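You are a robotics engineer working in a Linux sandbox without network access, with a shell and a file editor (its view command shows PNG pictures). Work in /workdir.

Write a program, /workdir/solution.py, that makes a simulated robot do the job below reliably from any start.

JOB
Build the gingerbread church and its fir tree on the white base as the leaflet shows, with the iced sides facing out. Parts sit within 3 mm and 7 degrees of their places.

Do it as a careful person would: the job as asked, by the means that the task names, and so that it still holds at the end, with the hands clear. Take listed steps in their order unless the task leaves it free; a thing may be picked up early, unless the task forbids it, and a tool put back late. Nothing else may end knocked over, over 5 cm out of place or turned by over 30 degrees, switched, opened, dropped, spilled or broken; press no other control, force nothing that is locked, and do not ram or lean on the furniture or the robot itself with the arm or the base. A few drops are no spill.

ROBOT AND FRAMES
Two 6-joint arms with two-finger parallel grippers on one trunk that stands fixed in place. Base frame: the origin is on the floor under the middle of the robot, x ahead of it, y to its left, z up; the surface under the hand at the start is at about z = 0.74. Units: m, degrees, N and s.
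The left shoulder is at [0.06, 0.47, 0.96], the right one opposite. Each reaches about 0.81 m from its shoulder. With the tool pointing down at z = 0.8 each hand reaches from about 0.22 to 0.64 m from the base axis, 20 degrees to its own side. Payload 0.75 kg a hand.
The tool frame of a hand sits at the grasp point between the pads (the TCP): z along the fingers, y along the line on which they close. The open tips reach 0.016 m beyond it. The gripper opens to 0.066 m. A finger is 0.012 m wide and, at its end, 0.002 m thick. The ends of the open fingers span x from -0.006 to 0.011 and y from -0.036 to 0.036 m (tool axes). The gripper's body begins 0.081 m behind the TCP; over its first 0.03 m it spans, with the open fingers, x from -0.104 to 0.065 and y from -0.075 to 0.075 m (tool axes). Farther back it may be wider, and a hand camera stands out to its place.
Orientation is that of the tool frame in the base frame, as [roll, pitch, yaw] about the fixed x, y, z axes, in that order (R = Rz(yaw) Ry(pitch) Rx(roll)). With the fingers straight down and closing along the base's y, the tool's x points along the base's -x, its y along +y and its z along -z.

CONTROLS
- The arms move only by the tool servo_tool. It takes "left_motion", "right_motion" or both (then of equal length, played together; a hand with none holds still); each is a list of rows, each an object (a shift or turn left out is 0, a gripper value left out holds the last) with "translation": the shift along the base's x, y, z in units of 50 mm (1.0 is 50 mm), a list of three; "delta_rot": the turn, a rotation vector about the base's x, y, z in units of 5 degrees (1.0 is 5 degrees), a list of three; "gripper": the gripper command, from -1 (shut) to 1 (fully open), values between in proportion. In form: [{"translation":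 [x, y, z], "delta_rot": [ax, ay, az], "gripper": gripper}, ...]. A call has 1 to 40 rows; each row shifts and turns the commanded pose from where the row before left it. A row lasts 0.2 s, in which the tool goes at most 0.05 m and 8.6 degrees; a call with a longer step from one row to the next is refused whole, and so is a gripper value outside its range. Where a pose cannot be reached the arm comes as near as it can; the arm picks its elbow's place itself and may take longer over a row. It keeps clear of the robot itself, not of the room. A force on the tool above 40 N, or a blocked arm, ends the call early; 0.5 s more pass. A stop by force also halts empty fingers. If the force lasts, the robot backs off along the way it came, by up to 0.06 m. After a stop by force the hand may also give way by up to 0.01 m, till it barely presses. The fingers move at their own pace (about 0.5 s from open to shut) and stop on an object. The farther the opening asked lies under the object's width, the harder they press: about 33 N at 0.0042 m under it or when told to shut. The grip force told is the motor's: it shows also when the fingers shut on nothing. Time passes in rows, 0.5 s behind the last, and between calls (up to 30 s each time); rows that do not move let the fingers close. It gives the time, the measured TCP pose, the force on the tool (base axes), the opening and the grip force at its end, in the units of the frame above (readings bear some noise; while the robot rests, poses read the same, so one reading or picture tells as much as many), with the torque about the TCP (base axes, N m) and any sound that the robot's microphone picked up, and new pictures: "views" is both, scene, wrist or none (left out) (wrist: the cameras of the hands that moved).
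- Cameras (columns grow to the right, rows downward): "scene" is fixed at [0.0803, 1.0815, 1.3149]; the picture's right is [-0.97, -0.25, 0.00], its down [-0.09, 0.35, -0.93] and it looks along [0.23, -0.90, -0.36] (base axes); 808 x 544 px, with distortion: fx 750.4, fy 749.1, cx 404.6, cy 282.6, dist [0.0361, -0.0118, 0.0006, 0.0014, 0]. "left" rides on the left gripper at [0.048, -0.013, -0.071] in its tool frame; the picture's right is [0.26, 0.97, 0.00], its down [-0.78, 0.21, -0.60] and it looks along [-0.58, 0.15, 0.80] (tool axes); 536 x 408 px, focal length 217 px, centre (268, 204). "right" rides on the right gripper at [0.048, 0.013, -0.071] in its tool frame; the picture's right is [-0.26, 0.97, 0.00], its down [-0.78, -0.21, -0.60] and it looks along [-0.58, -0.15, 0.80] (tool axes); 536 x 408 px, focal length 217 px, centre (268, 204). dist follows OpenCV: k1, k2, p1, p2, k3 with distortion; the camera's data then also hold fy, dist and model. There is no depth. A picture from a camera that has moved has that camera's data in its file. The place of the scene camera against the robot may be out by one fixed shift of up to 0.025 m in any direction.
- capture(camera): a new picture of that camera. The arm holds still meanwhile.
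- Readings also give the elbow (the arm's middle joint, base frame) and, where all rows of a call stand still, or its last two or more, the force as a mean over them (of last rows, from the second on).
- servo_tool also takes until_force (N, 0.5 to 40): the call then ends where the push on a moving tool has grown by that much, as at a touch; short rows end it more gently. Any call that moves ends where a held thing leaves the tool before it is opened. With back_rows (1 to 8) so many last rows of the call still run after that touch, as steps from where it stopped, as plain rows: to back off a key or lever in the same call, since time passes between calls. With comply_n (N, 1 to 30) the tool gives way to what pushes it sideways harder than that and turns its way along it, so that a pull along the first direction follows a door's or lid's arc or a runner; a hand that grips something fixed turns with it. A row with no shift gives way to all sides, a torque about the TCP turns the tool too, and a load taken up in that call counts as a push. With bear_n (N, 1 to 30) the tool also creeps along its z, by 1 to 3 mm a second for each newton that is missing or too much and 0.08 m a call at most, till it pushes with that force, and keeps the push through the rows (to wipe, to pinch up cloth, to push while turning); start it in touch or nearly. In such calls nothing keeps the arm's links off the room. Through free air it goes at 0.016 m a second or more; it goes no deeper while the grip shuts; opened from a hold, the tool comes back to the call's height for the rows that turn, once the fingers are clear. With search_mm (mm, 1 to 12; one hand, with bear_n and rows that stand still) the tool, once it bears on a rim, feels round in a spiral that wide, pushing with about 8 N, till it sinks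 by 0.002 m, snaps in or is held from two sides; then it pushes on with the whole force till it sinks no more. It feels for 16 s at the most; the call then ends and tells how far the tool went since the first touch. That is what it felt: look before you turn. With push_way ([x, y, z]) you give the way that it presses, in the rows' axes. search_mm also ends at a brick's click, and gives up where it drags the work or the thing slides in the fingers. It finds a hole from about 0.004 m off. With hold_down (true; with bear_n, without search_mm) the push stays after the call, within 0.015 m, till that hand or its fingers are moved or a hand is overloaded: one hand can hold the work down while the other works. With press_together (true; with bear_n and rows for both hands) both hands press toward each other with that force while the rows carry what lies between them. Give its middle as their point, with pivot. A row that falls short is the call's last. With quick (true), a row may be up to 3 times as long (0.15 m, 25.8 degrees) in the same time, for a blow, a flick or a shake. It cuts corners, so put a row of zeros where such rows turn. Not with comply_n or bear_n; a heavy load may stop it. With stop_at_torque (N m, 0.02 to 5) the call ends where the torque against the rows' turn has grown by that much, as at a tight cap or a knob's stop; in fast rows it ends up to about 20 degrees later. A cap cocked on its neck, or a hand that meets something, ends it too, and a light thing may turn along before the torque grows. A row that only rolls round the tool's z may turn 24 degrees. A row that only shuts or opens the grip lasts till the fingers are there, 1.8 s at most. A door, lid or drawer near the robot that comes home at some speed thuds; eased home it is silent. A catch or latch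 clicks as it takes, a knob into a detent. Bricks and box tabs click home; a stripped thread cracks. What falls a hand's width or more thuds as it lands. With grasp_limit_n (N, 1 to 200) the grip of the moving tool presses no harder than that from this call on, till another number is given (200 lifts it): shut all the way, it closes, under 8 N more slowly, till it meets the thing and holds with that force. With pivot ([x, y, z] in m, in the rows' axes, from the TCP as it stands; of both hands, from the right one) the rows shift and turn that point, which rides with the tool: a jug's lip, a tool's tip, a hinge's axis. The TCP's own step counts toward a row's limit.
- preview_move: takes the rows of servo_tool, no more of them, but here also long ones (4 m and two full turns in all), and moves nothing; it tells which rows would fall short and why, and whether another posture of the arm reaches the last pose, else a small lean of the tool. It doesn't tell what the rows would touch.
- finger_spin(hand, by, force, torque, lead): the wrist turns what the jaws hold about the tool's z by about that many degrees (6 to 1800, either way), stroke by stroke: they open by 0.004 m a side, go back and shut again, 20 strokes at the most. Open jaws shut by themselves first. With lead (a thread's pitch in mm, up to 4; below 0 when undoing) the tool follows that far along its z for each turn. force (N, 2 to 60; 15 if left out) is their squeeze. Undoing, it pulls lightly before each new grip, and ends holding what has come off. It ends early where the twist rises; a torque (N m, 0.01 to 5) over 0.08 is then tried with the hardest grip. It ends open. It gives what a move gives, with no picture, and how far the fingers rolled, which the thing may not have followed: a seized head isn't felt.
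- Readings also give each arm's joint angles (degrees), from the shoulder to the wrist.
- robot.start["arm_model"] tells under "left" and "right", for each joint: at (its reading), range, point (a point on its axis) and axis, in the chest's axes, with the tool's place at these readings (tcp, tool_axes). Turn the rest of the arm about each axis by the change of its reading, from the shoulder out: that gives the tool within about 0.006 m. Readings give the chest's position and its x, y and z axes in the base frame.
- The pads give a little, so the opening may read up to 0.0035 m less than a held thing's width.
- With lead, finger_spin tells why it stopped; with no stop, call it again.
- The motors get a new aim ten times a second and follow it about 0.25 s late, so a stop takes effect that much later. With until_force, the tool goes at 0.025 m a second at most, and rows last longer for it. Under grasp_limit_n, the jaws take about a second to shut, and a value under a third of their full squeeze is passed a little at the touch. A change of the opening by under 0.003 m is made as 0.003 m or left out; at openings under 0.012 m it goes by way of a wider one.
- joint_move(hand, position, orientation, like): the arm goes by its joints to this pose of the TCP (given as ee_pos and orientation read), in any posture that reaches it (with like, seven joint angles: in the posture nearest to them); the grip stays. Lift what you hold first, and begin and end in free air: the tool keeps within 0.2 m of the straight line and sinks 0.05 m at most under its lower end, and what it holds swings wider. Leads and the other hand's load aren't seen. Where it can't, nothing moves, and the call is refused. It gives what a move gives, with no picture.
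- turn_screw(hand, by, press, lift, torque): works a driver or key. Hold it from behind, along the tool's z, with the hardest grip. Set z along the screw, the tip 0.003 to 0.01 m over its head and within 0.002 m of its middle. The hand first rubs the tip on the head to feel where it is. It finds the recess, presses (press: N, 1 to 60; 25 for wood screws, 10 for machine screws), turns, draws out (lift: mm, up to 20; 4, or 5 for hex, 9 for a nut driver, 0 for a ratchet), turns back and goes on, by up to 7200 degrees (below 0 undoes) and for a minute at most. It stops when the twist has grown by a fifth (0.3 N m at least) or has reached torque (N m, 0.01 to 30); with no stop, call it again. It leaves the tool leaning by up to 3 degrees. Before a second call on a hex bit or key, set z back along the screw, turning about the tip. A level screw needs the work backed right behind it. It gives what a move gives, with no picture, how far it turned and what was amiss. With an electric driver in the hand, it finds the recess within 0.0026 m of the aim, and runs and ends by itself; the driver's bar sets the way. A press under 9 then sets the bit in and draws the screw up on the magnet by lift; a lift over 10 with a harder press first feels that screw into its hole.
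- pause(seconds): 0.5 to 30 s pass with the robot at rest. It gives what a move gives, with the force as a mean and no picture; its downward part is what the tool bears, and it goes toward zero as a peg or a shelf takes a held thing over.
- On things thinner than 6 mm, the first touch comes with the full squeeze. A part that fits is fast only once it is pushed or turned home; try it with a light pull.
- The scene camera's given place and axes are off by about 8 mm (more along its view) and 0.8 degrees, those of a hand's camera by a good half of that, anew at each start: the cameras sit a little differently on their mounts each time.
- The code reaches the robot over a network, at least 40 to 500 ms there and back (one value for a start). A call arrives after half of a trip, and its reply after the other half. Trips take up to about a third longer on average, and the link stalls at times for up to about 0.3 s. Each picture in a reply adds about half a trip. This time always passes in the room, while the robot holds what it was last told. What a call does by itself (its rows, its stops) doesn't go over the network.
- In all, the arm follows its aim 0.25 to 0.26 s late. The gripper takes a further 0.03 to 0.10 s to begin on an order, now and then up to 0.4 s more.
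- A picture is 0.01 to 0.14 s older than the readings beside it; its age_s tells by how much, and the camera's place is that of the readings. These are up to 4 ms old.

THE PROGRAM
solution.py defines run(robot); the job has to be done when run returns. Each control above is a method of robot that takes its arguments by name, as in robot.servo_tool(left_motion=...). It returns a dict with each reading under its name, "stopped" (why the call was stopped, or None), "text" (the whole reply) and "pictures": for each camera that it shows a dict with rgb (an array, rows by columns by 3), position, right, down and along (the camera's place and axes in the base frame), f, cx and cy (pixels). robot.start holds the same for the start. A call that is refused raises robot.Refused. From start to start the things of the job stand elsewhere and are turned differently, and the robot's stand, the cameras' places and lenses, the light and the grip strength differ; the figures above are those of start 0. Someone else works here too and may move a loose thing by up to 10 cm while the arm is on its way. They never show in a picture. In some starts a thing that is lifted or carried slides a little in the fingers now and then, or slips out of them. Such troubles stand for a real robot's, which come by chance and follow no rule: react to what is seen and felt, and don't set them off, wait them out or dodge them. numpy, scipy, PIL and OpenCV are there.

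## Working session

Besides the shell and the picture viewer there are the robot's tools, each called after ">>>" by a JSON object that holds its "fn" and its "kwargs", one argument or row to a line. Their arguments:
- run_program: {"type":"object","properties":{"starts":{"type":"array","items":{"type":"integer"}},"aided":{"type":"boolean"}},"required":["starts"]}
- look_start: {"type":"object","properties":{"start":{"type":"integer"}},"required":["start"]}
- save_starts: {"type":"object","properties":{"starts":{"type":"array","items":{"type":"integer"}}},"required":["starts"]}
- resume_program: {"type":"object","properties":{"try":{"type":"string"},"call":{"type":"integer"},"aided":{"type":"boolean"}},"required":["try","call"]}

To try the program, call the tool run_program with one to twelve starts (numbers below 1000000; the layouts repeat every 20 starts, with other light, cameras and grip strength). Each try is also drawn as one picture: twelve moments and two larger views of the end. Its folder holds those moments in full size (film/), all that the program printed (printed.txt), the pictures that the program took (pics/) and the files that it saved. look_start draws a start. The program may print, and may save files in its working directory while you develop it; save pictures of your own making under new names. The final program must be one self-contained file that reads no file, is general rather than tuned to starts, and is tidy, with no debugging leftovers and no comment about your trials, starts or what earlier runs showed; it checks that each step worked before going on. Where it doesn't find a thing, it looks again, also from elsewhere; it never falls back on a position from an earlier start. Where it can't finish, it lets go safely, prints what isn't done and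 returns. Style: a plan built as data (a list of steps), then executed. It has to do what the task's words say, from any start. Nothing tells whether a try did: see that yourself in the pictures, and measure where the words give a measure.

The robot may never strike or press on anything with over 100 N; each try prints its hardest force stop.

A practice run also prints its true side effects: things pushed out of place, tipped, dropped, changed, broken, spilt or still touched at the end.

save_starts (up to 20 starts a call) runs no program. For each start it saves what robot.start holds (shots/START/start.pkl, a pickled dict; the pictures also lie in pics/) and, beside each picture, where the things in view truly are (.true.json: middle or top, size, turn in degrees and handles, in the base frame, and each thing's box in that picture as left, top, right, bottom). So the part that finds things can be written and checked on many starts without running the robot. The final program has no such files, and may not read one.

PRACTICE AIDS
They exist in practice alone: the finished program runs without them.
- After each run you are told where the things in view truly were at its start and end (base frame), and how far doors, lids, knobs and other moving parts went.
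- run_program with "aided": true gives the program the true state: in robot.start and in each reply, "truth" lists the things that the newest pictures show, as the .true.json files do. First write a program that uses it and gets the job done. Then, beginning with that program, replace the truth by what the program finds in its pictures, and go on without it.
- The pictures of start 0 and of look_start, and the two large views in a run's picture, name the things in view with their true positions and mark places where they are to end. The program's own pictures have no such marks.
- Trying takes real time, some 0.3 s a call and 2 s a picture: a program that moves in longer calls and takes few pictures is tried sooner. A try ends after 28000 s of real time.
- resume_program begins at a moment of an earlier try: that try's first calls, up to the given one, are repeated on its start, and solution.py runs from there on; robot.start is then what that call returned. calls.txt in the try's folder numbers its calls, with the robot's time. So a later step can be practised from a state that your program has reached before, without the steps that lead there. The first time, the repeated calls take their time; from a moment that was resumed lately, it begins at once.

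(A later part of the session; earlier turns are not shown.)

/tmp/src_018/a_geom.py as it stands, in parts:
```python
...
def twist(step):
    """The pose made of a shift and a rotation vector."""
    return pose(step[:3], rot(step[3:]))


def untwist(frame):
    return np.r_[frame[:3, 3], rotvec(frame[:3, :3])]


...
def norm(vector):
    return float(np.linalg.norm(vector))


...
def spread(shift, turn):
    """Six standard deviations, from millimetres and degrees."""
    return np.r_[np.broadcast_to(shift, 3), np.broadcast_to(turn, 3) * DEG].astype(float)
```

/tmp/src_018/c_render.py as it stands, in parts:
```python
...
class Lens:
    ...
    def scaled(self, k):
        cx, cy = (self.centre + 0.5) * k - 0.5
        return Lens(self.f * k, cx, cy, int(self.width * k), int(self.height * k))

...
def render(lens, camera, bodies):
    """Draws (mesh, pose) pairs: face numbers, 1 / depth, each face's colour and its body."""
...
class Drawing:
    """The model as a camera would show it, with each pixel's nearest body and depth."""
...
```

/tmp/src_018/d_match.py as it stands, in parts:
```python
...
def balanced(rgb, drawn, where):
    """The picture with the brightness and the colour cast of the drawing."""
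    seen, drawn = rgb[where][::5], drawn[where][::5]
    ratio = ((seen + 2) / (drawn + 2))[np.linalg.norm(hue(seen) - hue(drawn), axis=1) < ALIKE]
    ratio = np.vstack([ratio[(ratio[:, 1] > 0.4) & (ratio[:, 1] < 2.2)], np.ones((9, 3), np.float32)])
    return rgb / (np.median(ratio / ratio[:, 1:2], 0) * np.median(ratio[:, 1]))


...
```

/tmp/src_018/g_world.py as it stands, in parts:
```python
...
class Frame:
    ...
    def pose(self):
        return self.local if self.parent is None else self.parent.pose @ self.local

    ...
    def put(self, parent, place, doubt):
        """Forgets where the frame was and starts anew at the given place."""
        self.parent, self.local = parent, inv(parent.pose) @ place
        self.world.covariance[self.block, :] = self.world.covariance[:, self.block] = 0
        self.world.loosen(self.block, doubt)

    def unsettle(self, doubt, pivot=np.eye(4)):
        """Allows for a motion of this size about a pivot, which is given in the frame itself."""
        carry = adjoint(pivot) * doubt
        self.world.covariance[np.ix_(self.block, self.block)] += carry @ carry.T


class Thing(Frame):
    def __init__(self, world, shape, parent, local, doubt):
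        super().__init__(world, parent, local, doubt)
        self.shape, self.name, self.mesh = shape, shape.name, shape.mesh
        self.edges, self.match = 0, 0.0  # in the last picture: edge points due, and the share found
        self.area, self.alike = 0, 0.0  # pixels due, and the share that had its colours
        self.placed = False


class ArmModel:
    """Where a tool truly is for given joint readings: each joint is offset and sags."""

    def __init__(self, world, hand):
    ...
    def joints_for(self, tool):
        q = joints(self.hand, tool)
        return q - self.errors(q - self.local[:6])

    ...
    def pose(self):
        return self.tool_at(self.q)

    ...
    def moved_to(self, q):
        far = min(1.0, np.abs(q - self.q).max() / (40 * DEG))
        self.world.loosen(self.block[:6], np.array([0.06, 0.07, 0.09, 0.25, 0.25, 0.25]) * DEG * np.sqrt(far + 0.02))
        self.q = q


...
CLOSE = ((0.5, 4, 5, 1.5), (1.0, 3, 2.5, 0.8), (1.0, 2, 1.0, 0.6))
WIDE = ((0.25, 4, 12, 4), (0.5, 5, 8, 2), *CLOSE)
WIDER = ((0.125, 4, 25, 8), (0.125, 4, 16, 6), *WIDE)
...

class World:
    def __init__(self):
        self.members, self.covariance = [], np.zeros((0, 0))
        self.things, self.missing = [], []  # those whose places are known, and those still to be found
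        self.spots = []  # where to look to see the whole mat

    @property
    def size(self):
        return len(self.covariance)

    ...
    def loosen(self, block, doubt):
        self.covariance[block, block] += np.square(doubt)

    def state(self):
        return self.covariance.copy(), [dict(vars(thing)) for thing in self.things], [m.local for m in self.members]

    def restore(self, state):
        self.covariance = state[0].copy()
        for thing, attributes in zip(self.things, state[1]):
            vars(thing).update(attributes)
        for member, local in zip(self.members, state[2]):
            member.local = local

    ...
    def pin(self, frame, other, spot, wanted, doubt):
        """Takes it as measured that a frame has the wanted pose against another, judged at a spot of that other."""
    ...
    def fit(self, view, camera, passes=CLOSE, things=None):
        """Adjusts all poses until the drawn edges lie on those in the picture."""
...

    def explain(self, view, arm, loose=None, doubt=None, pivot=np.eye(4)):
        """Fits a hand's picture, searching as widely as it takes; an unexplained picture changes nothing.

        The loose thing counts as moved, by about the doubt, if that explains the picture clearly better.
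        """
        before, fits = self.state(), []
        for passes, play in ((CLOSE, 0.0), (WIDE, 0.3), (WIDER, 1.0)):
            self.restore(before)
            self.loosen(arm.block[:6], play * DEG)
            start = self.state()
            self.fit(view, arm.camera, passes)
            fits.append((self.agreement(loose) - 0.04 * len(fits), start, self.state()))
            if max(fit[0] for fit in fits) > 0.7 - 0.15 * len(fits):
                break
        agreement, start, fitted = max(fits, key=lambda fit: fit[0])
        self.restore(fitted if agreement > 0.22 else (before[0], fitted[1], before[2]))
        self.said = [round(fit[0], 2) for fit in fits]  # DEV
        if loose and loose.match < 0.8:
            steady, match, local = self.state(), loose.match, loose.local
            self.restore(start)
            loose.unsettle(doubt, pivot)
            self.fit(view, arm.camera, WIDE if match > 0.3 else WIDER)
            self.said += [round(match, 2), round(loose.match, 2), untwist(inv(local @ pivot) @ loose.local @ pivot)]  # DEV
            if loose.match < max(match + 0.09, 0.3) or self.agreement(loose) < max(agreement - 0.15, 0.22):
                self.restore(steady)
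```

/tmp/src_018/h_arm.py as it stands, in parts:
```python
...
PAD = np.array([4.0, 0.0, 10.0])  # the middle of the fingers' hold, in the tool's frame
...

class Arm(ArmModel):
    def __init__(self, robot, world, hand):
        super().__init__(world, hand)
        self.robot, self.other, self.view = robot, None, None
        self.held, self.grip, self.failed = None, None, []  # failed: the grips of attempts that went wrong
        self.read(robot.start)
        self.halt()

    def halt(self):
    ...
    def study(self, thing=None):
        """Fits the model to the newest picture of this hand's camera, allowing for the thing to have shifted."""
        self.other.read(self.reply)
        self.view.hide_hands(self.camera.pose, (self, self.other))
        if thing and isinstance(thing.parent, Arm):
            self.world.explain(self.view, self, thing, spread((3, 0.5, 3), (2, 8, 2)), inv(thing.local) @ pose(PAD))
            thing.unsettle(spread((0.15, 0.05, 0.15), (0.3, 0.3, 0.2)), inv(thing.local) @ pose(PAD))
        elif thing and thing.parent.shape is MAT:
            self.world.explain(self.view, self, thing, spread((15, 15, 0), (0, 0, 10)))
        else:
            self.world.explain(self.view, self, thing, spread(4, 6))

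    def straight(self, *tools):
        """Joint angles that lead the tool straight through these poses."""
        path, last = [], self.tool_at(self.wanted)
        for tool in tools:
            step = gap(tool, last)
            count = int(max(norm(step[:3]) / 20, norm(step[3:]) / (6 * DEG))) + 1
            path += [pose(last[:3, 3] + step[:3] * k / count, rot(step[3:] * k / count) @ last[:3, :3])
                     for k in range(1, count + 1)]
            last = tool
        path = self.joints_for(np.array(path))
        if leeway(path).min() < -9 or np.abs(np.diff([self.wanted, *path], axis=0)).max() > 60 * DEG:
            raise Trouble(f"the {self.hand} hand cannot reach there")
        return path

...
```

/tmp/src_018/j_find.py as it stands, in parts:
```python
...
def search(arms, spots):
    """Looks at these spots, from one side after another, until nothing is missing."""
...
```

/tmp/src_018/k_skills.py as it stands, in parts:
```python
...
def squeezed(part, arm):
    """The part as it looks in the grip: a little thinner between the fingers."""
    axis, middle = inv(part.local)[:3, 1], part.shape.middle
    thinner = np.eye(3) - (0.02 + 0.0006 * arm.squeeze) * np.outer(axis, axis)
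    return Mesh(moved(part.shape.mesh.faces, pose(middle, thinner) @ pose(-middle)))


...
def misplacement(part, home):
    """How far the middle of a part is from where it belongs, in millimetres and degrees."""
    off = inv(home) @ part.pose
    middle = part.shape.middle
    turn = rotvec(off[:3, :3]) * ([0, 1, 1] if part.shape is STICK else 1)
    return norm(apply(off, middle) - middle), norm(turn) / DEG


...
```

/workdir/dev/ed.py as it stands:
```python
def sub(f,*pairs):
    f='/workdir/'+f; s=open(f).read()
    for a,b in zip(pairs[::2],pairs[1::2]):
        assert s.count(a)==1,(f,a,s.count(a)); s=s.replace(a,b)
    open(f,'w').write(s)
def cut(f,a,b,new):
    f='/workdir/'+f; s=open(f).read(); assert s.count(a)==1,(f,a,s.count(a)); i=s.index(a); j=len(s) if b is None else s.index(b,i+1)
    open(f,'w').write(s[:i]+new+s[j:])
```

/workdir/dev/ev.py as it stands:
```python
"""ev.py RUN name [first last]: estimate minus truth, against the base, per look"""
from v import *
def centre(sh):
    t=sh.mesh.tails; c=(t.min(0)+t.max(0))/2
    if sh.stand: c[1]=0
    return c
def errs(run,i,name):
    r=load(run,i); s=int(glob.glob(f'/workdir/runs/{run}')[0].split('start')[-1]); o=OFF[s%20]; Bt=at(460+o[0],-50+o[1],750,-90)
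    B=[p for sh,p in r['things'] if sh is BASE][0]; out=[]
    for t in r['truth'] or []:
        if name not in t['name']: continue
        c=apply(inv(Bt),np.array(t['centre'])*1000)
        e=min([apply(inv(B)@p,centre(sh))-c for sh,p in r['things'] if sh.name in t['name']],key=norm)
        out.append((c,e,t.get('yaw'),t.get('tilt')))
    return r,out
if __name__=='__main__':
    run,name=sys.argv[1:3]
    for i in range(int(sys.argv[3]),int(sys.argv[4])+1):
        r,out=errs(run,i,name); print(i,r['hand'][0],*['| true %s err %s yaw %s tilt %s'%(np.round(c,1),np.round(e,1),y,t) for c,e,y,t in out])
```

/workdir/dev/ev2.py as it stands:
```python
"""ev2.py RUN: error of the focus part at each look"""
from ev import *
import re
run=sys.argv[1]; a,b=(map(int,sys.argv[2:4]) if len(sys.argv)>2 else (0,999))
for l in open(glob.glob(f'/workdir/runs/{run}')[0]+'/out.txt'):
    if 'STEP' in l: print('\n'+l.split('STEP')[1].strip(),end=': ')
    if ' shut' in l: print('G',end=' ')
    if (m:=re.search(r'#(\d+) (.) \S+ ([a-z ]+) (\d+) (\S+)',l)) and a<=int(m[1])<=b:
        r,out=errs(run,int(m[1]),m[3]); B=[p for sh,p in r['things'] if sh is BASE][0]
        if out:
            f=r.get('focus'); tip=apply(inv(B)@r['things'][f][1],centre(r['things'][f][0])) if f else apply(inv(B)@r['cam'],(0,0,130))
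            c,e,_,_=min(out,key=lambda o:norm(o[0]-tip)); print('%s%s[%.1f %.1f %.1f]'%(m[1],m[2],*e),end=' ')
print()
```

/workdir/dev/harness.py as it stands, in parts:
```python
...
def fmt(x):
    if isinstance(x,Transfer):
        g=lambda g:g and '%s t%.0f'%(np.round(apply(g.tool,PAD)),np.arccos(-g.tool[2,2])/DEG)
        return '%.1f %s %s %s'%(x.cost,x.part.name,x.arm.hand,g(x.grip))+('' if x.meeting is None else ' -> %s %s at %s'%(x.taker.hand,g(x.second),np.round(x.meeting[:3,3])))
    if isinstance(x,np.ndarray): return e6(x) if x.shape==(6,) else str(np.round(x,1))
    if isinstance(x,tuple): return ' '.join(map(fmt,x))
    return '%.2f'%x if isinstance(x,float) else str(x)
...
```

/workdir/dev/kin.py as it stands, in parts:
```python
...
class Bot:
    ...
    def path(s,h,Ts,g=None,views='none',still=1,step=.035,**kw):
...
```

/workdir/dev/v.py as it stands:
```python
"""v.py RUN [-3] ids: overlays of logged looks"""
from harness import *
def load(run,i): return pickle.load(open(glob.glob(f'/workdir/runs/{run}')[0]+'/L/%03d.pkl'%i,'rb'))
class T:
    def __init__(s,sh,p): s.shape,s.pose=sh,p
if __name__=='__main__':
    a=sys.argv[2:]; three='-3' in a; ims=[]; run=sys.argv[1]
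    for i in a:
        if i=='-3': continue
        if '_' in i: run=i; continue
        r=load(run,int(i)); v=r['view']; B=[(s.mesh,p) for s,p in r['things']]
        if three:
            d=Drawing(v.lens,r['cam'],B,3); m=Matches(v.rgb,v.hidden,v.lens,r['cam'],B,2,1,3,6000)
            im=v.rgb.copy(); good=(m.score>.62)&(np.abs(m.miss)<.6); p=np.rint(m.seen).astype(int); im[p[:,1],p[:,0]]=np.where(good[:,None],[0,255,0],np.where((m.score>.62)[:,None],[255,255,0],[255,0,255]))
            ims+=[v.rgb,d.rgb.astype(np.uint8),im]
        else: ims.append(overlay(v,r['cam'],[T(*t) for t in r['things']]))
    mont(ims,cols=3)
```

View /tmp/m.png

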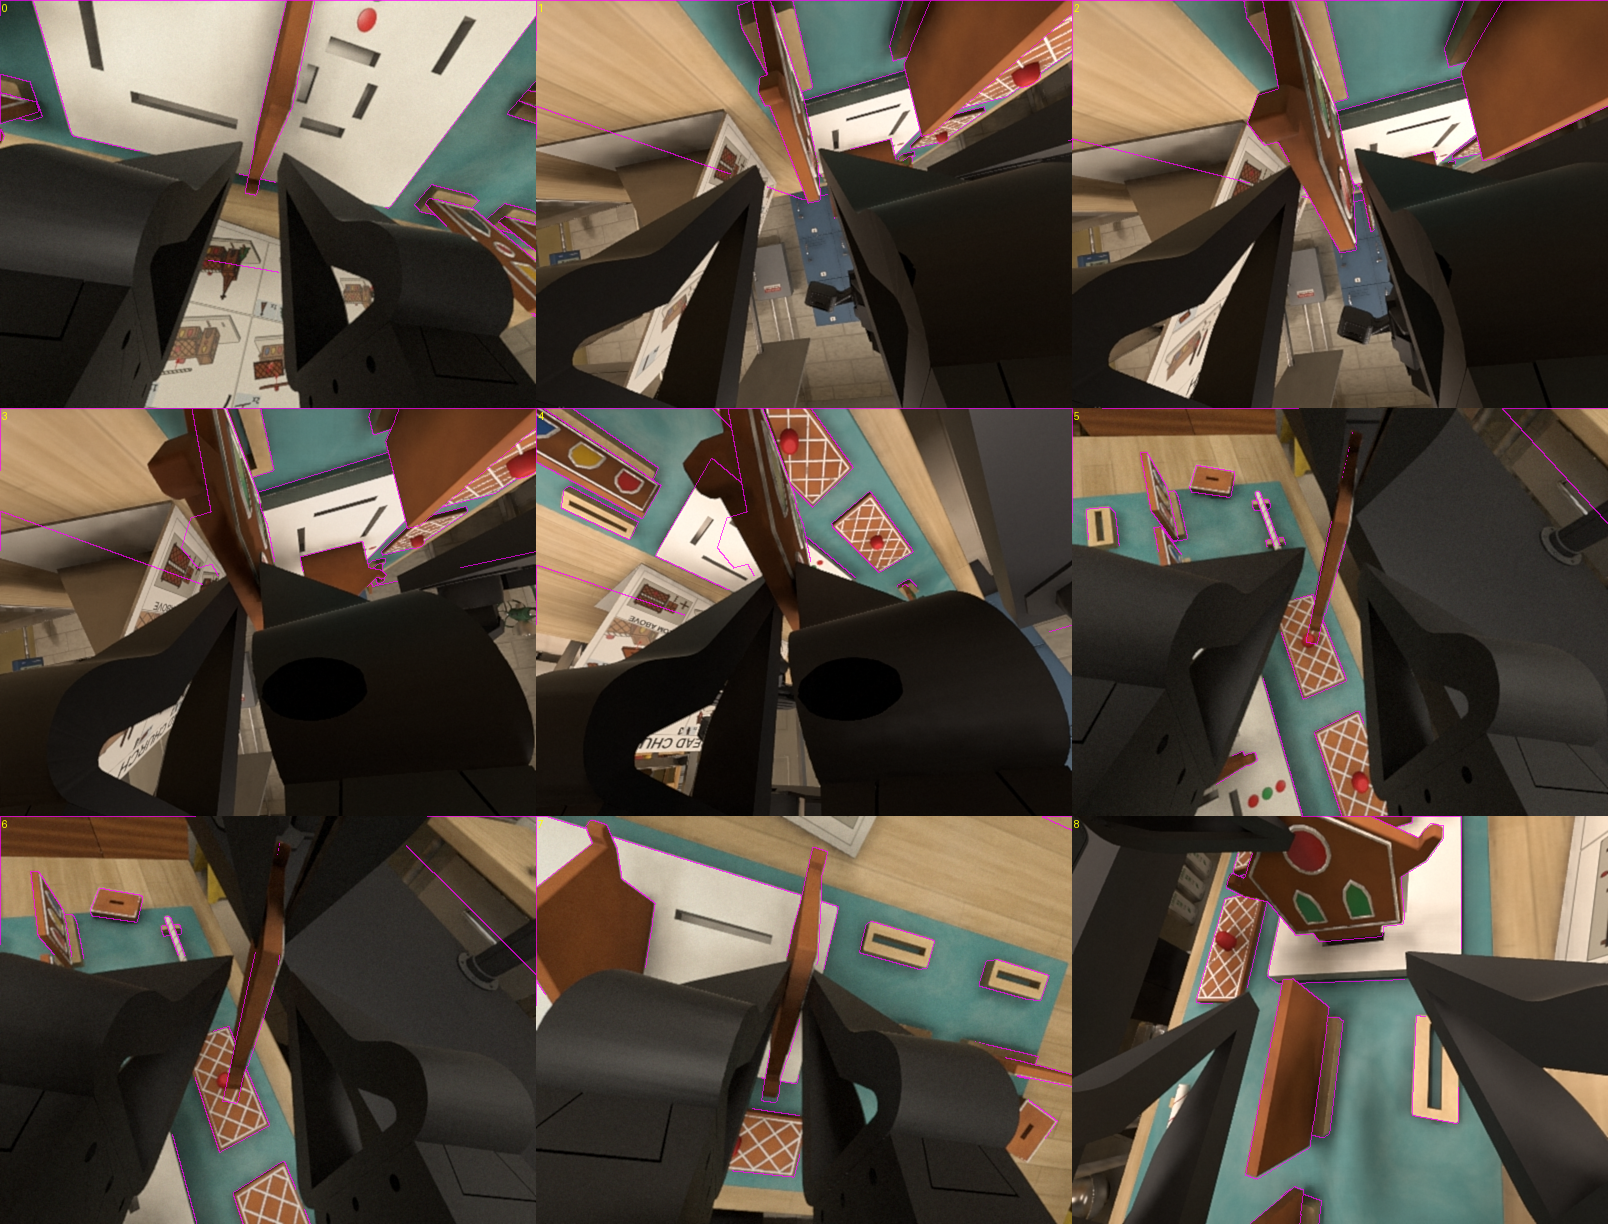

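```bash
cd /workdir/dev; python3 ev2.py 018_start12; python3 ev2.py 018_start1; python3 ev.py 018_start12 gable 24 29 | cut -c1-200;  python3 ev.py 018_start12 "long" 34 39 | cut -c1-200
```

```text
24 r | true [220.  70.  52.] err [ 0.  -0.2 -0. ] yaw -90.0 tilt 0 | true [-3.  1. 58.] err [ 0.3 -0.8 -0. ] yaw 180.0 tilt 0
25 r | true [227.  73.  68.] err [-7.1 -0.6 11.8] yaw -91.0 tilt 0 | true [-3.  1. 58.] err [ 0.3 -0.7  0. ] yaw 180.0 tilt 0
26 r | true [ 125. -171.  202.] err [-10.7   5.4   7.2] yaw -120.0 tilt 31 | true [-3.  1. 58.] err [ 0.3 -0.7  0. ] yaw 180.0 tilt 0
27 l | true [ 124. -171.  203.] err [-9.5  5.5  7.7] yaw -120.0 tilt 30 | true [-3.  1. 58.] err [ 0.3 -0.6  0. ] yaw 180.0 tilt 0
28 l | true [ 124. -171.  203.] err [-8.8  4.8  6.5] yaw -120.0 tilt 30 | true [-3.  1. 58.] err [ 0.3 -0.6  0. ] yaw 180.0 tilt 0
29 l | true [119.   8.  91.] err [-0.3 -1.8  1.1] yaw 1.0 tilt 7 | true [-3.  1. 58.] err [ 0.2 -0.6 -0. ] yaw 180.0 tilt 0
34 r | true [235. -20.  35.] err [ 0.1 -0.3 -0.1] yaw -90.0 tilt 0 | true [375. -20.  35.] err [ 0.4 -0.3 -0.1] yaw -90.0 tilt 0
35 r | true [235. -20.  35.] err [ 0.1 -0.3 -0.1] yaw -90.0 tilt 0 | true [374. -19.  63.] err [-0.3  0.1 -0.2] yaw -90.0 tilt 1
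36 r | true [235. -20.  35.] err [ 0.1 -0.3 -0.1] yaw -90.0 tilt 0 | true [  34. -235.  207.] err [-0.5  1.2 -1.7] yaw -151.0 tilt 30
37 l | true [235. -20.  35.] err [ 0.1 -0.3 -0.1] yaw -90.0 tilt 0 | true [  33. -235.  207.] err [-1.1  1.  -1.3] yaw -151.0 tilt 29
38 l | true [235. -20.  35.] err [ 0.1 -0.3 -0.1] yaw -90.0 tilt 0 | true [  33. -235.  207.] err [-1.9  1.2 -2.5] yaw -151.0 tilt 29
39 l | true [235. -20.  35.] err [ 0.1 -0.3 -0.1] yaw -90.0 tilt 0 | true [ 55.  40. 127.] err [ 0.3 -0.4  0.2] yaw 115.0 tilt 1Traceback (most recent call last):
  File "/workdir/dev/ev2.py", line 9, in <module>
    r,out=errs(run,int(m[1]),m[3]); B=[p for sh,p in r['things'] if sh is BASE][0]
          ~~~~^^^^^^^^^^^^^^^^^^^^
  File "/workdir/dev/ev.py", line 9, in errs
    B=[p for sh,p in r['things'] if sh is BASE][0]; out=[]
      ~~~~~~~~~~~~~~~~~~~~~~~~~~~~~~~~~~~~~~~~~^^^
IndexError: list index out of range
Traceback (most recent call last):
  File "/workdir/dev/ev2.py", line 9, in <module>
    r,out=errs(run,int(m[1]),m[3]); B=[p for sh,p in r['things'] if sh is BASE][0]
          ~~~~^^^^^^^^^^^^^^^^^^^^
  File "/workdir/dev/ev.py", line 9, in errs
    B=[p for sh,p in r['things'] if sh is BASE][0]; out=[]
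      ~~~~~~~~~~~~~~~~~~~~~~~~~~~~~~~~~~~~~~~~~^^^
IndexError: list index out of range
```

```bash
cd /workdir/dev; python3 ev2.py 018_start12 3 999; python3 ev2.py 018_start1 3 999; cat > slides.py <<'EOF'
import sys,re,glob,numpy as np
for d in sorted(sum([glob.glob(f'/workdir/runs/{a}*') for a in sys.argv[1:]],[])):
    print(d)
    for l in open(d+'/out.txt'):
        m=re.search(r'#(\d+) .*\| .* (\S+) (\S+) \[(.*) \| (.*)\]',l)
        if m:
            t,r=(np.array(x.split(),float) for x in (m[4],m[5])); a,b=float(m[2]),float(m[3])
            if max(a,b)<.25 or (b>a+.09 and (np.linalg.norm(t)>4.5 or np.linalg.norm(r)>5)): print('  ',l.strip()[:150])
EOF
python3 slides.py 018 015
```

```text
0 gable wall: 13r[0.3 -0.2 0.0] 14r[0.4 -0.3 0.0] G 15r[0.0 -0.1 -0.2] 16r[0.1 -0.2 0.4] 17l[-0.5 -0.3 0.2] 18l[0.3 -0.2 0.3] G 19l[-0.0 0.1 -1.0] 20r[-0.4 -0.4 0.0] 21r[-0.1 -0.1 0.0] 22l[0.4 -0.8 0.2] 
1 gable wall: 23r[0.0 -0.2 -0.0] 24r[0.0 -0.2 -0.0] G 25r[-7.1 -0.6 11.8] 26r[-10.7 5.4 7.2] 27l[-9.5 5.5 7.7] 28l[-8.8 4.8 6.5] G 29l[-0.3 -1.8 1.1] 30r[-0.4 0.2 0.3] 31r[0.4 0.2 0.0] 32l[0.3 0.6 -1.0] 
2 long wall: 33r[0.4 -0.2 -0.1] 34r[0.4 -0.3 -0.1] G 35r[-0.3 0.1 -0.2] 36r[-0.5 1.2 -1.7] 37l[-1.1 1.0 -1.3] 38l[-1.9 1.2 -2.5] G 39l[0.3 -0.4 0.2] 40r[-0.2 -0.8 0.9] 41l[0.1 -0.7 -1.0] 42r[-0.3 -0.5 -0.2] 43l[-1.0 -0.2 -0.3] 44r[-1.1 -0.3 -0.0] 
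3 long wall: 45r[0.0 -0.4 -0.1] 46r[-0.0 -0.4 -0.1] G 47r[-0.0 -0.1 -0.1] 48r[0.0 0.2 -0.0] 49l[-0.8 -0.3 -0.3] 50r[-0.3 0.3 -0.3] 51l[-0.4 -0.5 0.1] 52r[-0.3 0.4 0.1] 
4 narrow tower wall: 53l[-0.0 -0.1 0.4] 54l[-0.1 -0.1 0.4] G 55l[-0.4 -0.3 -0.1] 56l[0.6 -0.9 1.7] 57r[0.1 -1.0 2.3] 58r[0.5 -1.3 2.7] 59r[-0.3 -1.9 2.6] 60l[0.4 -0.1 1.5] 
5 narrow tower wall: 61l[-0.1 -0.3 0.3] 62l[-0.0 -0.1 0.2] G 63l[0.6 -0.3 -1.7] 64l[0.4 -0.1 -0.3] 65r[-0.2 -0.5 0.0] 66r[-0.4 -0.2 0.6] 67l[0.4 -0.4 0.3] 
6 wide tower wall: 68l[-0.2 -0.4 0.2] 69l[-0.2 -0.4 0.2] G 70l[-0.0 -0.2 -0.8] 71l[0.6 0.2 -0.5] 72r[-0.8 -0.3 0.8] 73r[0.2 -0.1 -0.4] 74l[0.5 0.1 -0.5] 
7 wide tower wall: 75l[-0.1 -0.4 0.3] 76l[-0.2 -0.5 0.3] G 77l[-0.4 -0.8 -0.7] 78l[0.0 -0.3 -0.4] 79r[-0.1 -0.8 -0.2] 80r[0.4 -0.9 -0.3] 81l[0.3 0.1 -0.4] 
8 roof: 

0 gable wall: 12r[0.9 -0.5 1.0] 13r[0.8 -0.5 1.1] G 14r[1.0 -0.3 1.7] 15r[-0.1 -0.3 0.7] 16l[0.3 -0.6 0.1] 17l[-0.2 -0.9 -0.3] 18r[-0.4 0.3 -0.5] 
1 gable wall: 19r[0.1 -0.3 -0.1] 20r[0.1 -0.3 -0.1] G 21r[-0.6 0.2 0.3] 22r[0.8 -0.1 1.5] 23l[0.8 -0.6 0.2] 24l[0.4 -0.3 0.0] 25r[-0.2 -0.1 -0.5] 
2 long wall: 26r[0.3 -0.5 -0.1] 27r[0.3 -0.5 -0.1] G 28r[1.2 -0.3 -0.6] 29r[-0.5 0.5 0.4] 30l[0.3 0.1 0.1] 31r[-0.7 0.1 -0.4] 32l[-1.1 0.6 -0.3] 33r[-0.4 -0.0 -1.2] 34l[-0.1 -0.0 -0.2] 
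3 long wall: 35r[-0.1 -0.2 -0.1] 36r[-0.1 -0.2 -0.1] G 37r[0.4 -0.1 -0.2] 38r[0.0 0.7 -0.4] 39l[0.2 0.6 -0.7] 40r[-0.0 0.0 -0.2] 41l[0.2 0.5 -0.3] 42l[-0.4 -0.4 -0.3] 43r[-0.1 0.2 -1.2] 44l[-0.3 -0.1 -0.5] 
4 narrow tower wall: 45l[0.2 -0.5 0.3] 46l[0.3 -0.5 0.3] G 47l[-0.3 -0.1 -1.2] 48l[0.2 -0.7 -0.9] 49r[0.1 -0.1 0.3] 50r[0.4 -0.4 0.7] 51l[-0.0 -0.6 -0.2] 
5 narrow tower wall: 52l[0.1 -0.4 0.4] 53l[0.1 -0.4 0.4] G 54l[-0.3 -0.8 -0.9] 55l[0.1 0.4 -1.3] 56r[0.1 0.3 -0.1] 57r[-0.1 -0.0 -0.9] 58l[0.1 0.4 -0.3] 
6 wide tower wall: 59l[-0.1 -0.5 -0.5] 60l[-0.1 -0.4 -0.4] G 61l[-1.0 -0.5 -3.5] 62l[0.9 0.1 -1.9] 63r[0.5 0.7 0.1] 64r[0.3 0.7 -0.2] 65l[0.6 0.1 -0.2] 
7 wide tower wall: 66l[0.3 -0.4 0.3] 67l[0.5 -0.5 -0.5] G 68l[-0.0 -0.8 -1.1] 69l[-0.2 0.0 -1.0] 70r[0.1 -0.4 -0.6] 71r[-0.3 -0.2 -0.9] 72l[-0.4 0.1 -0.4] 
8 roof: 73r[0.1 -0.1 0.3] 74r[0.1 -0.1 0.3] G 75r[-0.3 -0.3 -0.1] 76r[0.2 0.2 0.4] 77r[0.4 -0.0 -0.3] 78r[-0.1 -0.1 -0.1] 79r[-4.3 -32.6 44.4] 80r[0.2 -0.3 0.2] 81r[0.7 -0.0 0.5] 82r[0.7 -0.1 0.4] G 83r[0.8 -0.2 -0.1] 84r[-0.4 -0.2 0.5] 85l[-0.6 0.0 -0.4] 86r[-0.4 0.1 -0.3] 87r[-0.6 -0.4 -0.6] 88r[0.5 0.1 0.7] 
9 roof: 89l[-0.1 -0.1 0.3] 90l[-0.1 -0.1 0.3] G 91l[-0.2 -0.2 -0.2] 92l[-0.4 -0.1 -0.3] 93r[-0.4 0.8 0.7] 94l[-0.2 0.2 0.2] 95l[-0.5 0.3 0.7] 
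10 peppermint stick: 96r[-0.8 -0.5 -1.0] 97r[-0.7 -0.5 -0.8] G G 98r[-1.3 -0.3 -1.2] 99r[0.6 0.1 -1.1] 100l[0.3 0.2 -0.2] 101r[1.2 -0.2 -1.4] 102r[0.9 0.0 -2.0] 103r[0.3 0.4 0.8] 104l[0.3 0.3 0.1] 
11 tower lid: 105r[0.1 -0.4 0.7] 106r[0.1 -0.4 0.8] G 107r[0.5 -0.6 0.7] 108r[-0.2 0.6 -0.4] 109r[-0.2 0.4 0.1] 110r[1.1 0.1 0.4] 111l[0.2 -0.1 1.0] 112l[0.3 -0.1 0.8] G 113l[-0.2 -0.6 -0.6] 114l[-0.2 -0.9 -0.4] 115r[0.4 0.1 0.2] 116r[0.1 0.3 0.7] 117l[-0.3 0.1 0.1] 
12 fir tree foot: 118l[0.2 -0.0 0.2] 119l[0.2 -0.0 0.2] G 120l[-0.5 -0.2 -1.0] 121l[-0.3 0.5 -1.6] 122r[-0.3 0.2 -0.5] 123r[0.6 0.5 0.5] 124l[0.2 -0.8 0.0] 
13 spire foot: 125l[-0.0 -0.2 -0.5] 126l[-0.0 -0.3 -0.5] G 127l[-0.8 -0.7 -0.9] 128l[-0.4 1.7 -1.8] 129r[-0.2 -0.2 0.3] 130r[-0.0 -0.2 -0.1] 131l[-0.3 -0.1 0.4] 132r[-0.4 0.2 -0.3] 
14 fir tree top: 133l[0.3 -0.3 -0.2] 134l[0.3 -0.3 -0.2] G 135l[0.8 -0.5 -0.3] 136l[0.0 -0.1 -0.4] 137r[0.1 0.0 -0.0] 138r[-0.3 -0.4 -0.3] 139l[0.4 -0.4 -0.7] 
15 spire top: 140l[0.0 -0.3 0.4] 141l[0.0 -0.2 0.4] G 142l[0.0 -0.3 -1.4] 143l[0.5 0.1 -0.7] 144r[-0.3 0.5 -0.2] 145r[-0.4 0.6 -0.1] 146l[-0.3 0.3 -1.3] 147l[-0.2 0.6 -0.9] 
/workdir/runs/015_start13
   66 #27 r t178/329 long wall 629 0.77 4563 0.99 | 0.69 0.62 0.77 [-1.00 8.48 2.61 | 7.12 0.39 -0.02]
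   161 #61 r t409/761 wide tower wall 364 0.66 4039 1.00 | 0.81 0.49 0.66 [-5.22 -0.55 -0.36 | 0.38 -0.19 -0.57]
   261 #94 r t633/1185 peppermint stick 665 0.16 6720 0.89 | 0.58 0.16 0.15 [0.05 -0.01 0.06 | 0.01 0.00 -0.00]
   276 #99 r t672/1242 tower lid 1460 0.10 21724 0.97 | 0.74 0.10 0.11 [-0.04 0.01 -0.03 | 0.02 -0.00 -0.02]
   316 #115 r t770/1419 spire foot 330 0.01 3044 0.88 | 0.91 0.01 0.01 [-0.00 0.00 0.02 | -0.00 0.00 0.00]
/workdir/runs/015_start20
   232 #72 l t547/1057 roof 1641 0.53 8716 0.94 | 0.77 0.09 0.53 [3.56 -1.26 1.91 | -1.73 -8.50 0.50]
   241 #73 l t561/1083 roof 1799 0.66 8943 0.95 | 0.80 0.27 0.66 [-0.17 -0.16 1.37 | -0.75 6.33 -0.68]
   244 #74 r t566/1094 roof 3495 0.00 24425 0.59 | 0.70 0.00 0.00 [-0.01 -0.10 -0.17 | 0.01 0.04 0.24]
   255 #78 r t600/1142 peppermint stick 61 0.03 384 0.66 | 0.02 -0.02 -0.06 0.03 0.00 [0.04 0.02 -0.01 | -0.00 0.01 -0.01]
   264 #80 r t627/1202 peppermint stick 584 0.03 3422 0.87 | 0.35 0.31 0.27 0.03 0.02 [-0.04 0.01 0.02 | 0.02 0.01 0.00]
   271 #84 l t659/1246 fir tree foot 223 0.60 2181 0.74 | 0.79 0.08 0.60 [-0.17 -0.49 0.69 | -5.68 0.24 1.21]
/workdir/runs/018_start1
   185 #76 r t538/1017 roof 3821 0.74 31201 0.99 | 0.33 0.31 0.30 0.04 0.74 [2.24 -0.05 0.43 | -0.80 -23.45 4.29]
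   193 #77 r t559/1065 roof 3240 0.68 31904 0.98 | 0.77 0.02 0.68 [-0.64 -0.26 1.89 | -4.30 34.69 -2.21]
   194 #78 r t564/1076 roof 3101 0.56 31952 0.99 | 0.83 0.02 0.56 [2.98 0.60 0.01 | -0.62 -5.43 -16.28]
   301 #128 l t891/1667 spire foot 211 0.41 1994 0.99 | 0.78 0.29 0.41 [-0.42 0.15 1.01 | 0.89 6.63 -0.74]
/workdir/runs/018_start12
   44 #25 r t139/242 gable wall 1274 0.02 9440 0.80 | 0.78 0.02 0.04 [1.00 -0.06 1.28 | 0.04 0.01 0.00]
   45 #26 r t143/251 gable wall 1325 0.01 9737 0.76 | 0.90 0.01 0.23 [0.37 0.02 0.46 | 0.00 0.01 0.14]
   46 #27 l t149/262 gable wall 251 0.58 2562 0.97 | 0.87 0.46 0.58 [-2.07 -0.06 -2.06 | -1.30 4.53 1.88]
   47 #28 l t152/268 gable wall 296 0.41 4112 0.97 | 0.86 0.31 0.41 [-1.22 0.60 -1.04 | -1.25 3.94 3.17]
   54 #29 l t174/307 gable wall 429 0.82 4678 0.97 | 0.87 0.54 0.82 [1.94 0.07 6.61 | -0.11 -2.91 0.18]
   79 #36 r t235/424 long wall 739 0.61 5646 0.96 | 0.93 0.09 0.61 [0.74 -0.27 8.21 | -0.05 -1.91 -0.31]
```

```bash
cd /workdir && cat > /tmp/e.py <<'EOF'
import sys; sys.path.insert(0,'/workdir/dev')
from ed import *
cut('src/g_world.py','    def explain(self',None,'''    def hunt(self, view, camera, thing, play):
        """The move within its play that best lays a thing over pixels of its own colours, and the share gained."""
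        lens, chance = view.lens.scaled(0.25), np.random.default_rng(0)
        rgb, hidden = (cv2.resize(image.astype(np.float32), (lens.width, lens.height), interpolation=cv2.INTER_AREA)
                       for image in (view.rgb, view.hidden))
        rest = Drawing(lens, camera, [(other.mesh, other.pose) for other in self.things if other is not thing])
        seen = hue(balanced(rgb, rest.rgb, hidden == 0))
        taken = (np.linalg.norm(seen - hue(rest.rgb), axis=2) < ALIKE) & (rest.owner > 0)

        def worth(step):
            face_at, nearness, colours, _ = render(lens, camera, [(thing.mesh, thing.pose @ play.move(step))])
            shown = (nearness > rest.nearness) & (hidden == 0)
            unlike = np.minimum(*[np.linalg.norm(seen[shown] - own, axis=1)
                                  for own in (hue(colours)[face_at[shown]], hue(thing.mesh.colours[0]))])
            return np.where(unlike < ALIKE, 1 - taken[shown], -1).sum()

        best = np.zeros(6)
        first = most = worth(best)
        for size in np.geomspace(1.2, 0.1, 70):
            step = best + size * play.far * chance.normal(size=6) * (chance.random(6) < 0.7)
            gained = worth(step) if (np.abs(step) <= 2.5 * play.far).all() else most
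            if gained > most:
                best, most = step, gained
        return play.move(best), (most - first) / (abs(most) + 30)

    def explain(self, view, arm, loose=None, play=None):
        """Fits a hand's picture, searching as widely as it takes; an unexplained picture changes nothing.

        The loose thing counts as moved within its play if that explains the picture clearly better.
        """
        before, fits = self.state(), []
        for passes, slack in ((CLOSE, 0.0), (WIDE, 0.3), (WIDER, 1.0)):
            self.restore(before)
            self.loosen(arm.block[:6], slack * DEG)
            start = self.state()
            self.fit(view, arm.camera, passes)
            fits.append((self.agreement(loose) - 0.04 * len(fits), start, self.state()))
            if max(fit[0] for fit in fits) > 0.7 - 0.15 * len(fits):
                break
        agreement, start, fitted = max(fits, key=lambda fit: fit[0])
        self.restore(fitted if agreement > 0.22 else (before[0], fitted[1], before[2]))
        self.said = [round(fit[0], 2) for fit in fits]  # DEV
        if not loose or loose.match > 0.8:
            return
        best, bar, steady = self.state(), max(loose.match + 0.09, 0.3), loose.local
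        self.said += [round(loose.match, 2)]  # DEV
        jump, gain = self.hunt(view, arm.camera.pose, loose, play)
        self.said += ["g%.2f" % gain]  # DEV
        starts = [(steady, WIDE)] + [(steady @ jump, WIDE)] * int(gain > 0.06) + [(steady, WIDER)] * (loose.match < 0.3)
        for local, passes in starts:
            self.restore(start)
            loose.local = local
            loose.unsettle(play.near, play.pivot)
            self.fit(view, arm.camera, passes)
            self.said += [round(loose.match, 2)]  # DEV
            if loose.match > bar and self.agreement(loose) > max(agreement - 0.15, 0.22):
                best, bar = self.state(), loose.match + 0.03
                self.said += ["TAKEN", untwist(inv(steady @ play.pivot) @ loose.local @ play.pivot)]  # DEV
        self.restore(best)
''')
sub('src/g_world.py','''class World:
''','''class Play(namedtuple("Play", "pivot near far")):
    """How a thing may have moved about a pivot in its own frame: as a rule, and in a mishap."""

    def move(self, step):
        return self.pivot @ twist(step) @ inv(self.pivot)


class World:
''',
'''        self.placed = False
''','''        self.placed = False

    def level(self):
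        """The room's axes at the thing's middle, in its own frame."""
        return pose(self.shape.middle, self.pose[:3, :3].T)
''')
cut('src/h_arm.py','        if thing and isinstance(thing.parent, Arm):','    def straight','''        self.world.explain(self.view, self, thing, thing and play_of(thing))
        if thing and isinstance(thing.parent, Arm):
            thing.unsettle(spread((0.15, 0.05, 0.15), (0.3, 0.3, 0.2)), play_of(thing).pivot)

''')
sub('src/h_arm.py','''class Arm(ArmModel):''','''def play_of(thing):
    """How a thing can move by itself: between the fingers, over the mat, or in its socket."""
    if isinstance(thing.parent, Arm):
        return Play(inv(thing.local) @ pose(PAD), spread((3, 0.5, 3), (2, 8, 2)), spread((9, 0, 9), (0, 10, 0)))
    if thing.parent.shape is MAT:
        return Play(thing.level(), spread((15, 15, 0), (0, 0, 10)), spread((25, 25, 0), (0, 0, 15)))
    return Play(pose(thing.shape.boxes[0, 0]), spread(4, 6), spread(5, 5))


class Arm(ArmModel):''')
EOF
python3 /tmp/e.py && cat > dev/t44.py <<'EOF'
"""synthetic slides on logged held looks"""
from v import *
import re
def looks(run):
    step=0; held=None
    for l in open(glob.glob(f'/workdir/runs/{run}')[0]+'/out.txt'):
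        if 'STEP' in l: step=int(l.split()[2])
        if (m:=re.search(r'#(\d+) (.) ',l)): yield step,int(m[1])
def rebuild(run,step,i,lastq):
    arms,_,_=pickle.load(open(glob.glob(f'/workdir/runs/{run}')[0]+'/state%02d.pkl'%step,'rb')); w=arms[0].world; r=load(run,i)
    for t,(s,p) in zip(w.things,r['things']): t.local=p if t.parent is None else inv([q for u,(_,q) in zip(w.things,r['things']) if u is t.parent][0])@p
    for a in arms:
        if a.hand in lastq:
            rr=lastq[a.hand]; a.moved_to(rr['q']); a.opening=rr['opening']; mat=w.things[0]
            for _ in range(2): w.loosen(a.block[:6],.2*DEG); w.pin(a.camera,mat,*[inv(mat.pose)@rr['cam']]*2,spread(.3,.1))
    return arms,w,r
if __name__=='__main__':
  run=sys.argv[1]; R=np.random.default_rng(1); lastq={}; res=[]
  for step,i in looks(run):
    if i<13: continue
    r=load(run,i); lastq[r['hand']]=r; sh,p=r['things'][r['focus']]
    if sh not in GRIPS: continue
    hold=[h for h in lastq if lastq[h]['opening']<GRIPS[sh][0].width and lastq[h]['focus']==r['focus']]
    if not hold or (hold[0]!=r['hand'] and lastq[hold[0]]['n']<r['n']-4): continue
    arms,w,r=rebuild(run,step,i,lastq); a=[x for x in arms if x.hand==r['hand']][0]; h=[x for x in arms if x.hand==hold[0]][0]; part=w.things[r['focus']]
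    if h is not a:
        loc=inv(h.pose)@lastq[h.hand]['things'][r['focus']][1]; h.q=h.joints_for(p@inv(loc))
    h.squeeze=20; part.put(h,p,spread(.4,.5)); part.mesh=squeezed(part,h)
    ang=R.uniform(-1.2,1.2); d=R.uniform(5,15)*np.array([np.sin(ang),0,np.cos(ang)]) * float(sys.argv[2])
    part.local=pose(-d)@part.local; t0=time.time()
    w.explain(r['view'],a,part,play_of(part)); e=misplacement(part,p); res.append(e[0])
    print(i,'own ' if h is a else 'side',part.name,np.round(d),'err %.1f %.1f'%e,'***' if e[0]>3 else '','%.1fs'%(time.time()-t0),*[fmt(x) for x in w.said if not isinstance(x,np.ndarray)])
  print(np.mean(np.array(res)>3))
EOF
cd dev && (python3 t44.py 018_start1 1 > /tmp/a.txt 2>&1 & python3 t44.py 018_start1 0 > /tmp/b.txt 2>&1; wait); cat /tmp/a.txt; grep -E '\*\*\*|^0|g0.[1-9]|g0.0[7-9]' /tmp/b.txt
```

```text
14 own  gable wall [ 0.  0. 14.] err 0.5 0.3  1.9s 0.70 0.24 g0.18 0.42 TAKEN 0.61 TAKEN 0.42
15 own  gable wall [-11.   0.  10.] err 0.7 1.0  2.4s 0.88 0.25 g0.29 0.45 TAKEN 0.88 TAKEN 0.42
16 side gable wall [-4.  0.  8.] err 0.6 0.4  2.1s 0.66 0.27 g0.24 0.73 TAKEN 0.72 0.73
21 own  gable wall [6. 0. 6.] err 0.8 0.1  1.5s 0.76 0.54 g0.14 0.61 0.82 TAKEN
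22 own  gable wall [1. 0. 5.] err 1.3 0.6  1.7s 0.84 0.41 g0.07 0.82 TAKEN 0.82
23 side gable wall [6. 0. 9.] err 0.6 0.2  1.8s 0.68 0.00 g0.26 0.69 TAKEN 0.67 0.70
28 own  long wall [-5.  0. 12.] err 10.7 8.8 *** 1.3s 0.70 0.01 g0.76 0.35 TAKEN 0.01 0.36
29 own  long wall [-4.  0.  8.] err 9.5 0.5 *** 1.4s 0.91 0.31 g0.11 0.21 0.23
30 side long wall [-7.  0.  6.] err 4.9 2.1 *** 1.2s 0.80 0.33 g0.04 0.60 TAKEN
31 own  long wall [-5.  0.  6.] err 7.6 0.3 *** 1.0s 0.86 0.37 g0.05 0.39
37 own  long wall [4. 0. 6.] err 2.7 0.4  1.6s 0.71 0.20 g0.24 0.70 TAKEN 0.72 0.63
38 own  long wall [-1.  0. 15.] err 0.4 0.6  2.1s 0.91 0.19 g0.49 0.64 TAKEN 0.84 TAKEN 0.00
39 side long wall [11.  0.  5.] err 0.2 0.1  2.2s 0.82 0.27 g0.00 0.59 TAKEN 0.60
40 own  long wall [1. 0. 8.] err 3.4 1.6 *** 2.2s 0.80 0.00 g0.27 0.62 TAKEN 0.68 TAKEN 0.69
47 own  narrow tower wall [-11.   0.  10.] err 14.6 0.1 *** 2.8s 0.82 0.03 g0.70 0.02 0.24 0.02
48 own  narrow tower wall [0. 0. 6.] err 0.5 0.2  2.7s 0.77 0.52 g0.08 0.58 0.74 TAKEN
49 side narrow tower wall [ 4.  0. 12.] err 12.7 0.4 *** 2.9s 0.89 0.47 g0.07 0.53 0.52
54 own  narrow tower wall [ 4.  0. 14.] err 2.1 0.3  2.2s 0.84 0.13 g0.26 0.47 TAKEN 0.74 TAKEN 0.47
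55 own  narrow tower wall [-9.  0.  5.] err 0.8 0.2  1.5s 0.83 0.31 g0.34 0.81 TAKEN 0.92 TAKEN
56 side narrow tower wall [-1.  0.  6.] err 5.0 2.1 *** 1.3s 0.89 0.72 g0.02 0.82 TAKEN
61 own  wide tower wall [ 5.  0. 13.] err 1.3 0.2  1.0s 0.91 0.44 g0.11 0.54 TAKEN 0.71 TAKEN
62 own  wide tower wall [2. 0. 7.] err 0.5 0.2  1.5s 0.67 0.53 g0.20 0.65 TAKEN 0.69 TAKEN
63 side wide tower wall [7. 0. 7.] err 10.0 1.5 *** 1.7s 0.75 0.66 g0.09 0.74 0.74
68 own  wide tower wall [ 0.  0. 13.] err 0.2 0.1  1.6s 0.73 0.30 g0.39 0.38 0.57 TAKEN
69 own  wide tower wall [-10.   0.   9.] err 0.1 0.1  2.6s 0.77 0.03 g0.86 0.25 0.53 TAKEN 0.27
70 side wide tower wall [ 5.  0. 12.] err 0.3 0.4  3.6s 0.77 0.01 g1.84 0.48 TAKEN 0.85 TAKEN 0.85
75 own  roof [-9.  0. 10.] err 0.2 0.1  2.5s 0.70 0.02 g0.31 0.73 TAKEN 0.73 0.74
76 own  roof [-4.  0.  4.] err 2.0 0.7  2.3s 0.33 0.30 0.34 0.26 g0.03 0.72 TAKEN 0.72
77 own  roof [10.  0.  9.] err 0.1 0.2  2.2s 0.76 0.03 g0.41 0.05 0.69 TAKEN 0.67
78 own  roof [8. 0. 6.] err 0.2 0.6  2.1s 0.83 0.00 g0.37 0.72 TAKEN 0.73 0.72
79 own  roof [-3.  0.  4.] err 5.1 0.0 *** 2.2s 0.89 0.02 g0.29 0.00 0.24 0.00
83 own  gable wall [ 4.  0. 11.] err 12.2 0.0 *** 3.8s 0.14 0.10 0.05 0.01 g6.43 0.00 0.00 0.00
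84 own  gable wall [6. 0. 5.] err 7.8 0.0 *** 3.6s 0.07 0.03 -0.07 0.00 g0.97 0.00 0.00 0.00
85 side gable wall [-7.  0.  9.] err 11.4 0.0 *** 3.5s 0.12 0.08 0.00 0.04 g1.33 0.04 0.00 0.04
86 own  gable wall [10.  0. 11.] err 14.6 0.0 *** 3.5s 0.13 0.09 0.01 0.01 g0.98 0.00 0.00 0.00
87 own  gable wall [-7.  0.  7.] err 9.8 0.0 *** 3.6s 0.14 0.07 0.00 0.01 g16.14 0.00 0.01 0.00
91 own  roof [7. 0. 5.] err 0.5 0.2  2.9s 0.63 0.01 g0.45 0.79 TAKEN 0.80 0.79
92 own  roof [1. 0. 5.] err 0.7 0.2  1.5s 0.80 0.55 g0.05 0.78 TAKEN
93 side roof [ 6.  0. 13.] err 0.3 0.1  2.8s 0.76 0.02 g1.06 0.00 0.75 TAKEN 0.77
94 own  roof [10.  0. 10.] err 0.9 0.3  2.8s 0.82 0.00 g1.67 0.79 TAKEN 0.76 0.78
98 own  peppermint stick [3. 0. 7.] err 4.5 2.9 *** 1.5s 0.92 0.12 g0.45 0.47 TAKEN 0.00 0.46
99 own  peppermint stick [4. 0. 6.] err 5.4 3.4 *** 1.1s 0.84 0.33 g0.03 0.51 TAKEN
100 side peppermint stick [4. 0. 4.] err 2.6 2.0  2.1s 0.71 0.58 g0.27 0.74 TAKEN 0.59
101 own  peppermint stick [5. 0. 5.] err 5.8 0.8 *** 2.2s 0.76 0.09 g0.01 0.48 TAKEN 0.46
102 own  peppermint stick [-2.  0.  8.] err 7.7 3.5 *** 1.8s 0.79 0.01 g0.03 0.48 TAKEN 0.51
107 own  tower lid [3. 0. 6.] err 0.5 0.3  1.6s 0.83 0.01 g0.20 0.48 TAKEN 0.50 0.49
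108 own  tower lid [-1.  0.  5.] err 0.6 0.1  1.2s 0.92 0.00 g0.07 0.42 TAKEN 0.44 0.42
109 own  tower lid [-5.  0.  8.] err 0.5 0.3  1.2s 0.86 0.04 g0.12 0.41 TAKEN 0.44 0.41
113 own  tower lid [-9.  0.  7.] err 0.7 0.4  2.3s 0.65 0.02 g0.31 0.73 TAKEN 0.76 TAKEN 0.73
114 own  tower lid [-3.  0. 12.] err 0.7 0.4  2.7s 0.83 0.28 g0.36 0.63 TAKEN 0.67 TAKEN 0.63
115 side tower lid [3. 0. 9.] err 2.3 0.5  2.4s 0.79 0.01 g0.33 0.62 TAKEN 0.12 0.62
120 own  fir tree foot [9. 0. 7.] err 11.3 0.0 *** 1.4s 0.71 0.14 g0.71 0.12 0.25 0.11
121 own  fir tree foot [6. 0. 6.] err 1.8 4.1  2.4s 0.74 0.17 g0.30 0.26 0.53 TAKEN 0.25
122 side fir tree foot [1. 0. 7.] err 0.5 0.3  2.4s 0.81 0.04 g0.37 0.86 TAKEN 0.86 0.86
127 own  spire foot [7. 0. 3.] err 0.5 1.3  1.5s 0.82 0.00 g0.42 0.28 0.41 TAKEN 0.27
128 own  spire foot [-3.  0.  5.] err 0.1 0.7  2.6s 0.80 0.00 g0.18 0.40 TAKEN 0.40 0.40
129 side spire foot [-7.  0. 11.] err 0.5 0.7  3.1s 0.79 0.01 g0.46 0.01 0.41 TAKEN 0.01
135 own  fir tree top [3. 0. 6.] err 1.8 1.3  1.6s 0.87 0.18 g0.28 0.39 TAKEN 0.57 TAKEN 0.36
136 own  fir tree top [-3.  0.  9.] err 0.3 0.6  1.2s 0.58 0.46 g0.14 0.66 TAKEN 0.85 TAKEN
137 side fir tree top [4. 0. 9.] err 0.5 0.9  2.4s 0.79 0.22 g0.23 0.76 TAKEN 0.90 TAKEN 0.80
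142 own  spire top [ 3.  0. 13.] err 13.4 0.0 *** 2.0s 0.84 0.02 g0.31 0.06 0.02 0.06
143 own  spire top [4. 0. 7.] err 1.3 0.8  2.1s 0.75 0.00 g0.66 0.01 0.38 TAKEN 0.02
144 side spire top [-1.  0.  9.] err 1.1 1.0  2.6s 0.83 0.30 g0.14 0.73 TAKEN 0.74 0.73
0.3333333333333333
14 own  gable wall [0. 0. 0.] err 0.2 0.1  1.4s 0.70 0.61 g0.09 0.63 0.26
39 side long wall [0. 0. 0.] err 0.1 0.1  1.9s 0.83 0.62 g0.16 0.61 0.61
62 own  wide tower wall [0. 0. 0.] err 0.3 0.2  1.9s 0.67 0.68 g0.07 0.69 0.66
68 own  wide tower wall [0. 0. 0.] err 0.1 0.1  2.1s 0.73 0.57 g0.12 0.57 0.56
79 own  roof [-0.  0.  0.] err 0.1 0.0  1.8s 0.89 0.03 g0.11 0.02 0.02 0.02
84 own  gable wall [0. 0. 0.] err 0.0 0.0  3.0s 0.08 0.03 -0.07 0.01 g0.74 0.01 0.02 0.00
98 own  peppermint stick [0. 0. 0.] err 0.1 0.0  1.7s 0.91 0.56 g0.43 0.60 0.07
102 own  peppermint stick [-0.  0.  0.] err 0.1 0.0  1.7s 0.76 0.63 g0.09 0.63 0.27
121 own  fir tree foot [0. 0. 0.] err 0.2 0.1  2.3s 0.74 0.58 g0.09 0.60 0.61
127 own  spire foot [0. 0. 0.] err 0.1 0.0  1.1s 0.86 0.43 g0.07 0.42 0.40
128 own  spire foot [-0.  0.  0.] err 0.1 0.1  1.9s 0.80 0.39 g0.12 0.40 0.36
129 side spire foot [-0.  0.  0.] err 0.3 0.5  2.2s 0.80 0.39 g0.09 0.41 0.40
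135 own  fir tree top [0. 0. 0.] err 0.1 0.1  1.3s 0.87 0.52 g0.10 0.57 0.57
143 own  spire top [0. 0. 0.] err 0.5 0.4  1.6s 0.75 0.36 g0.21 0.40 0.37
0.0
```

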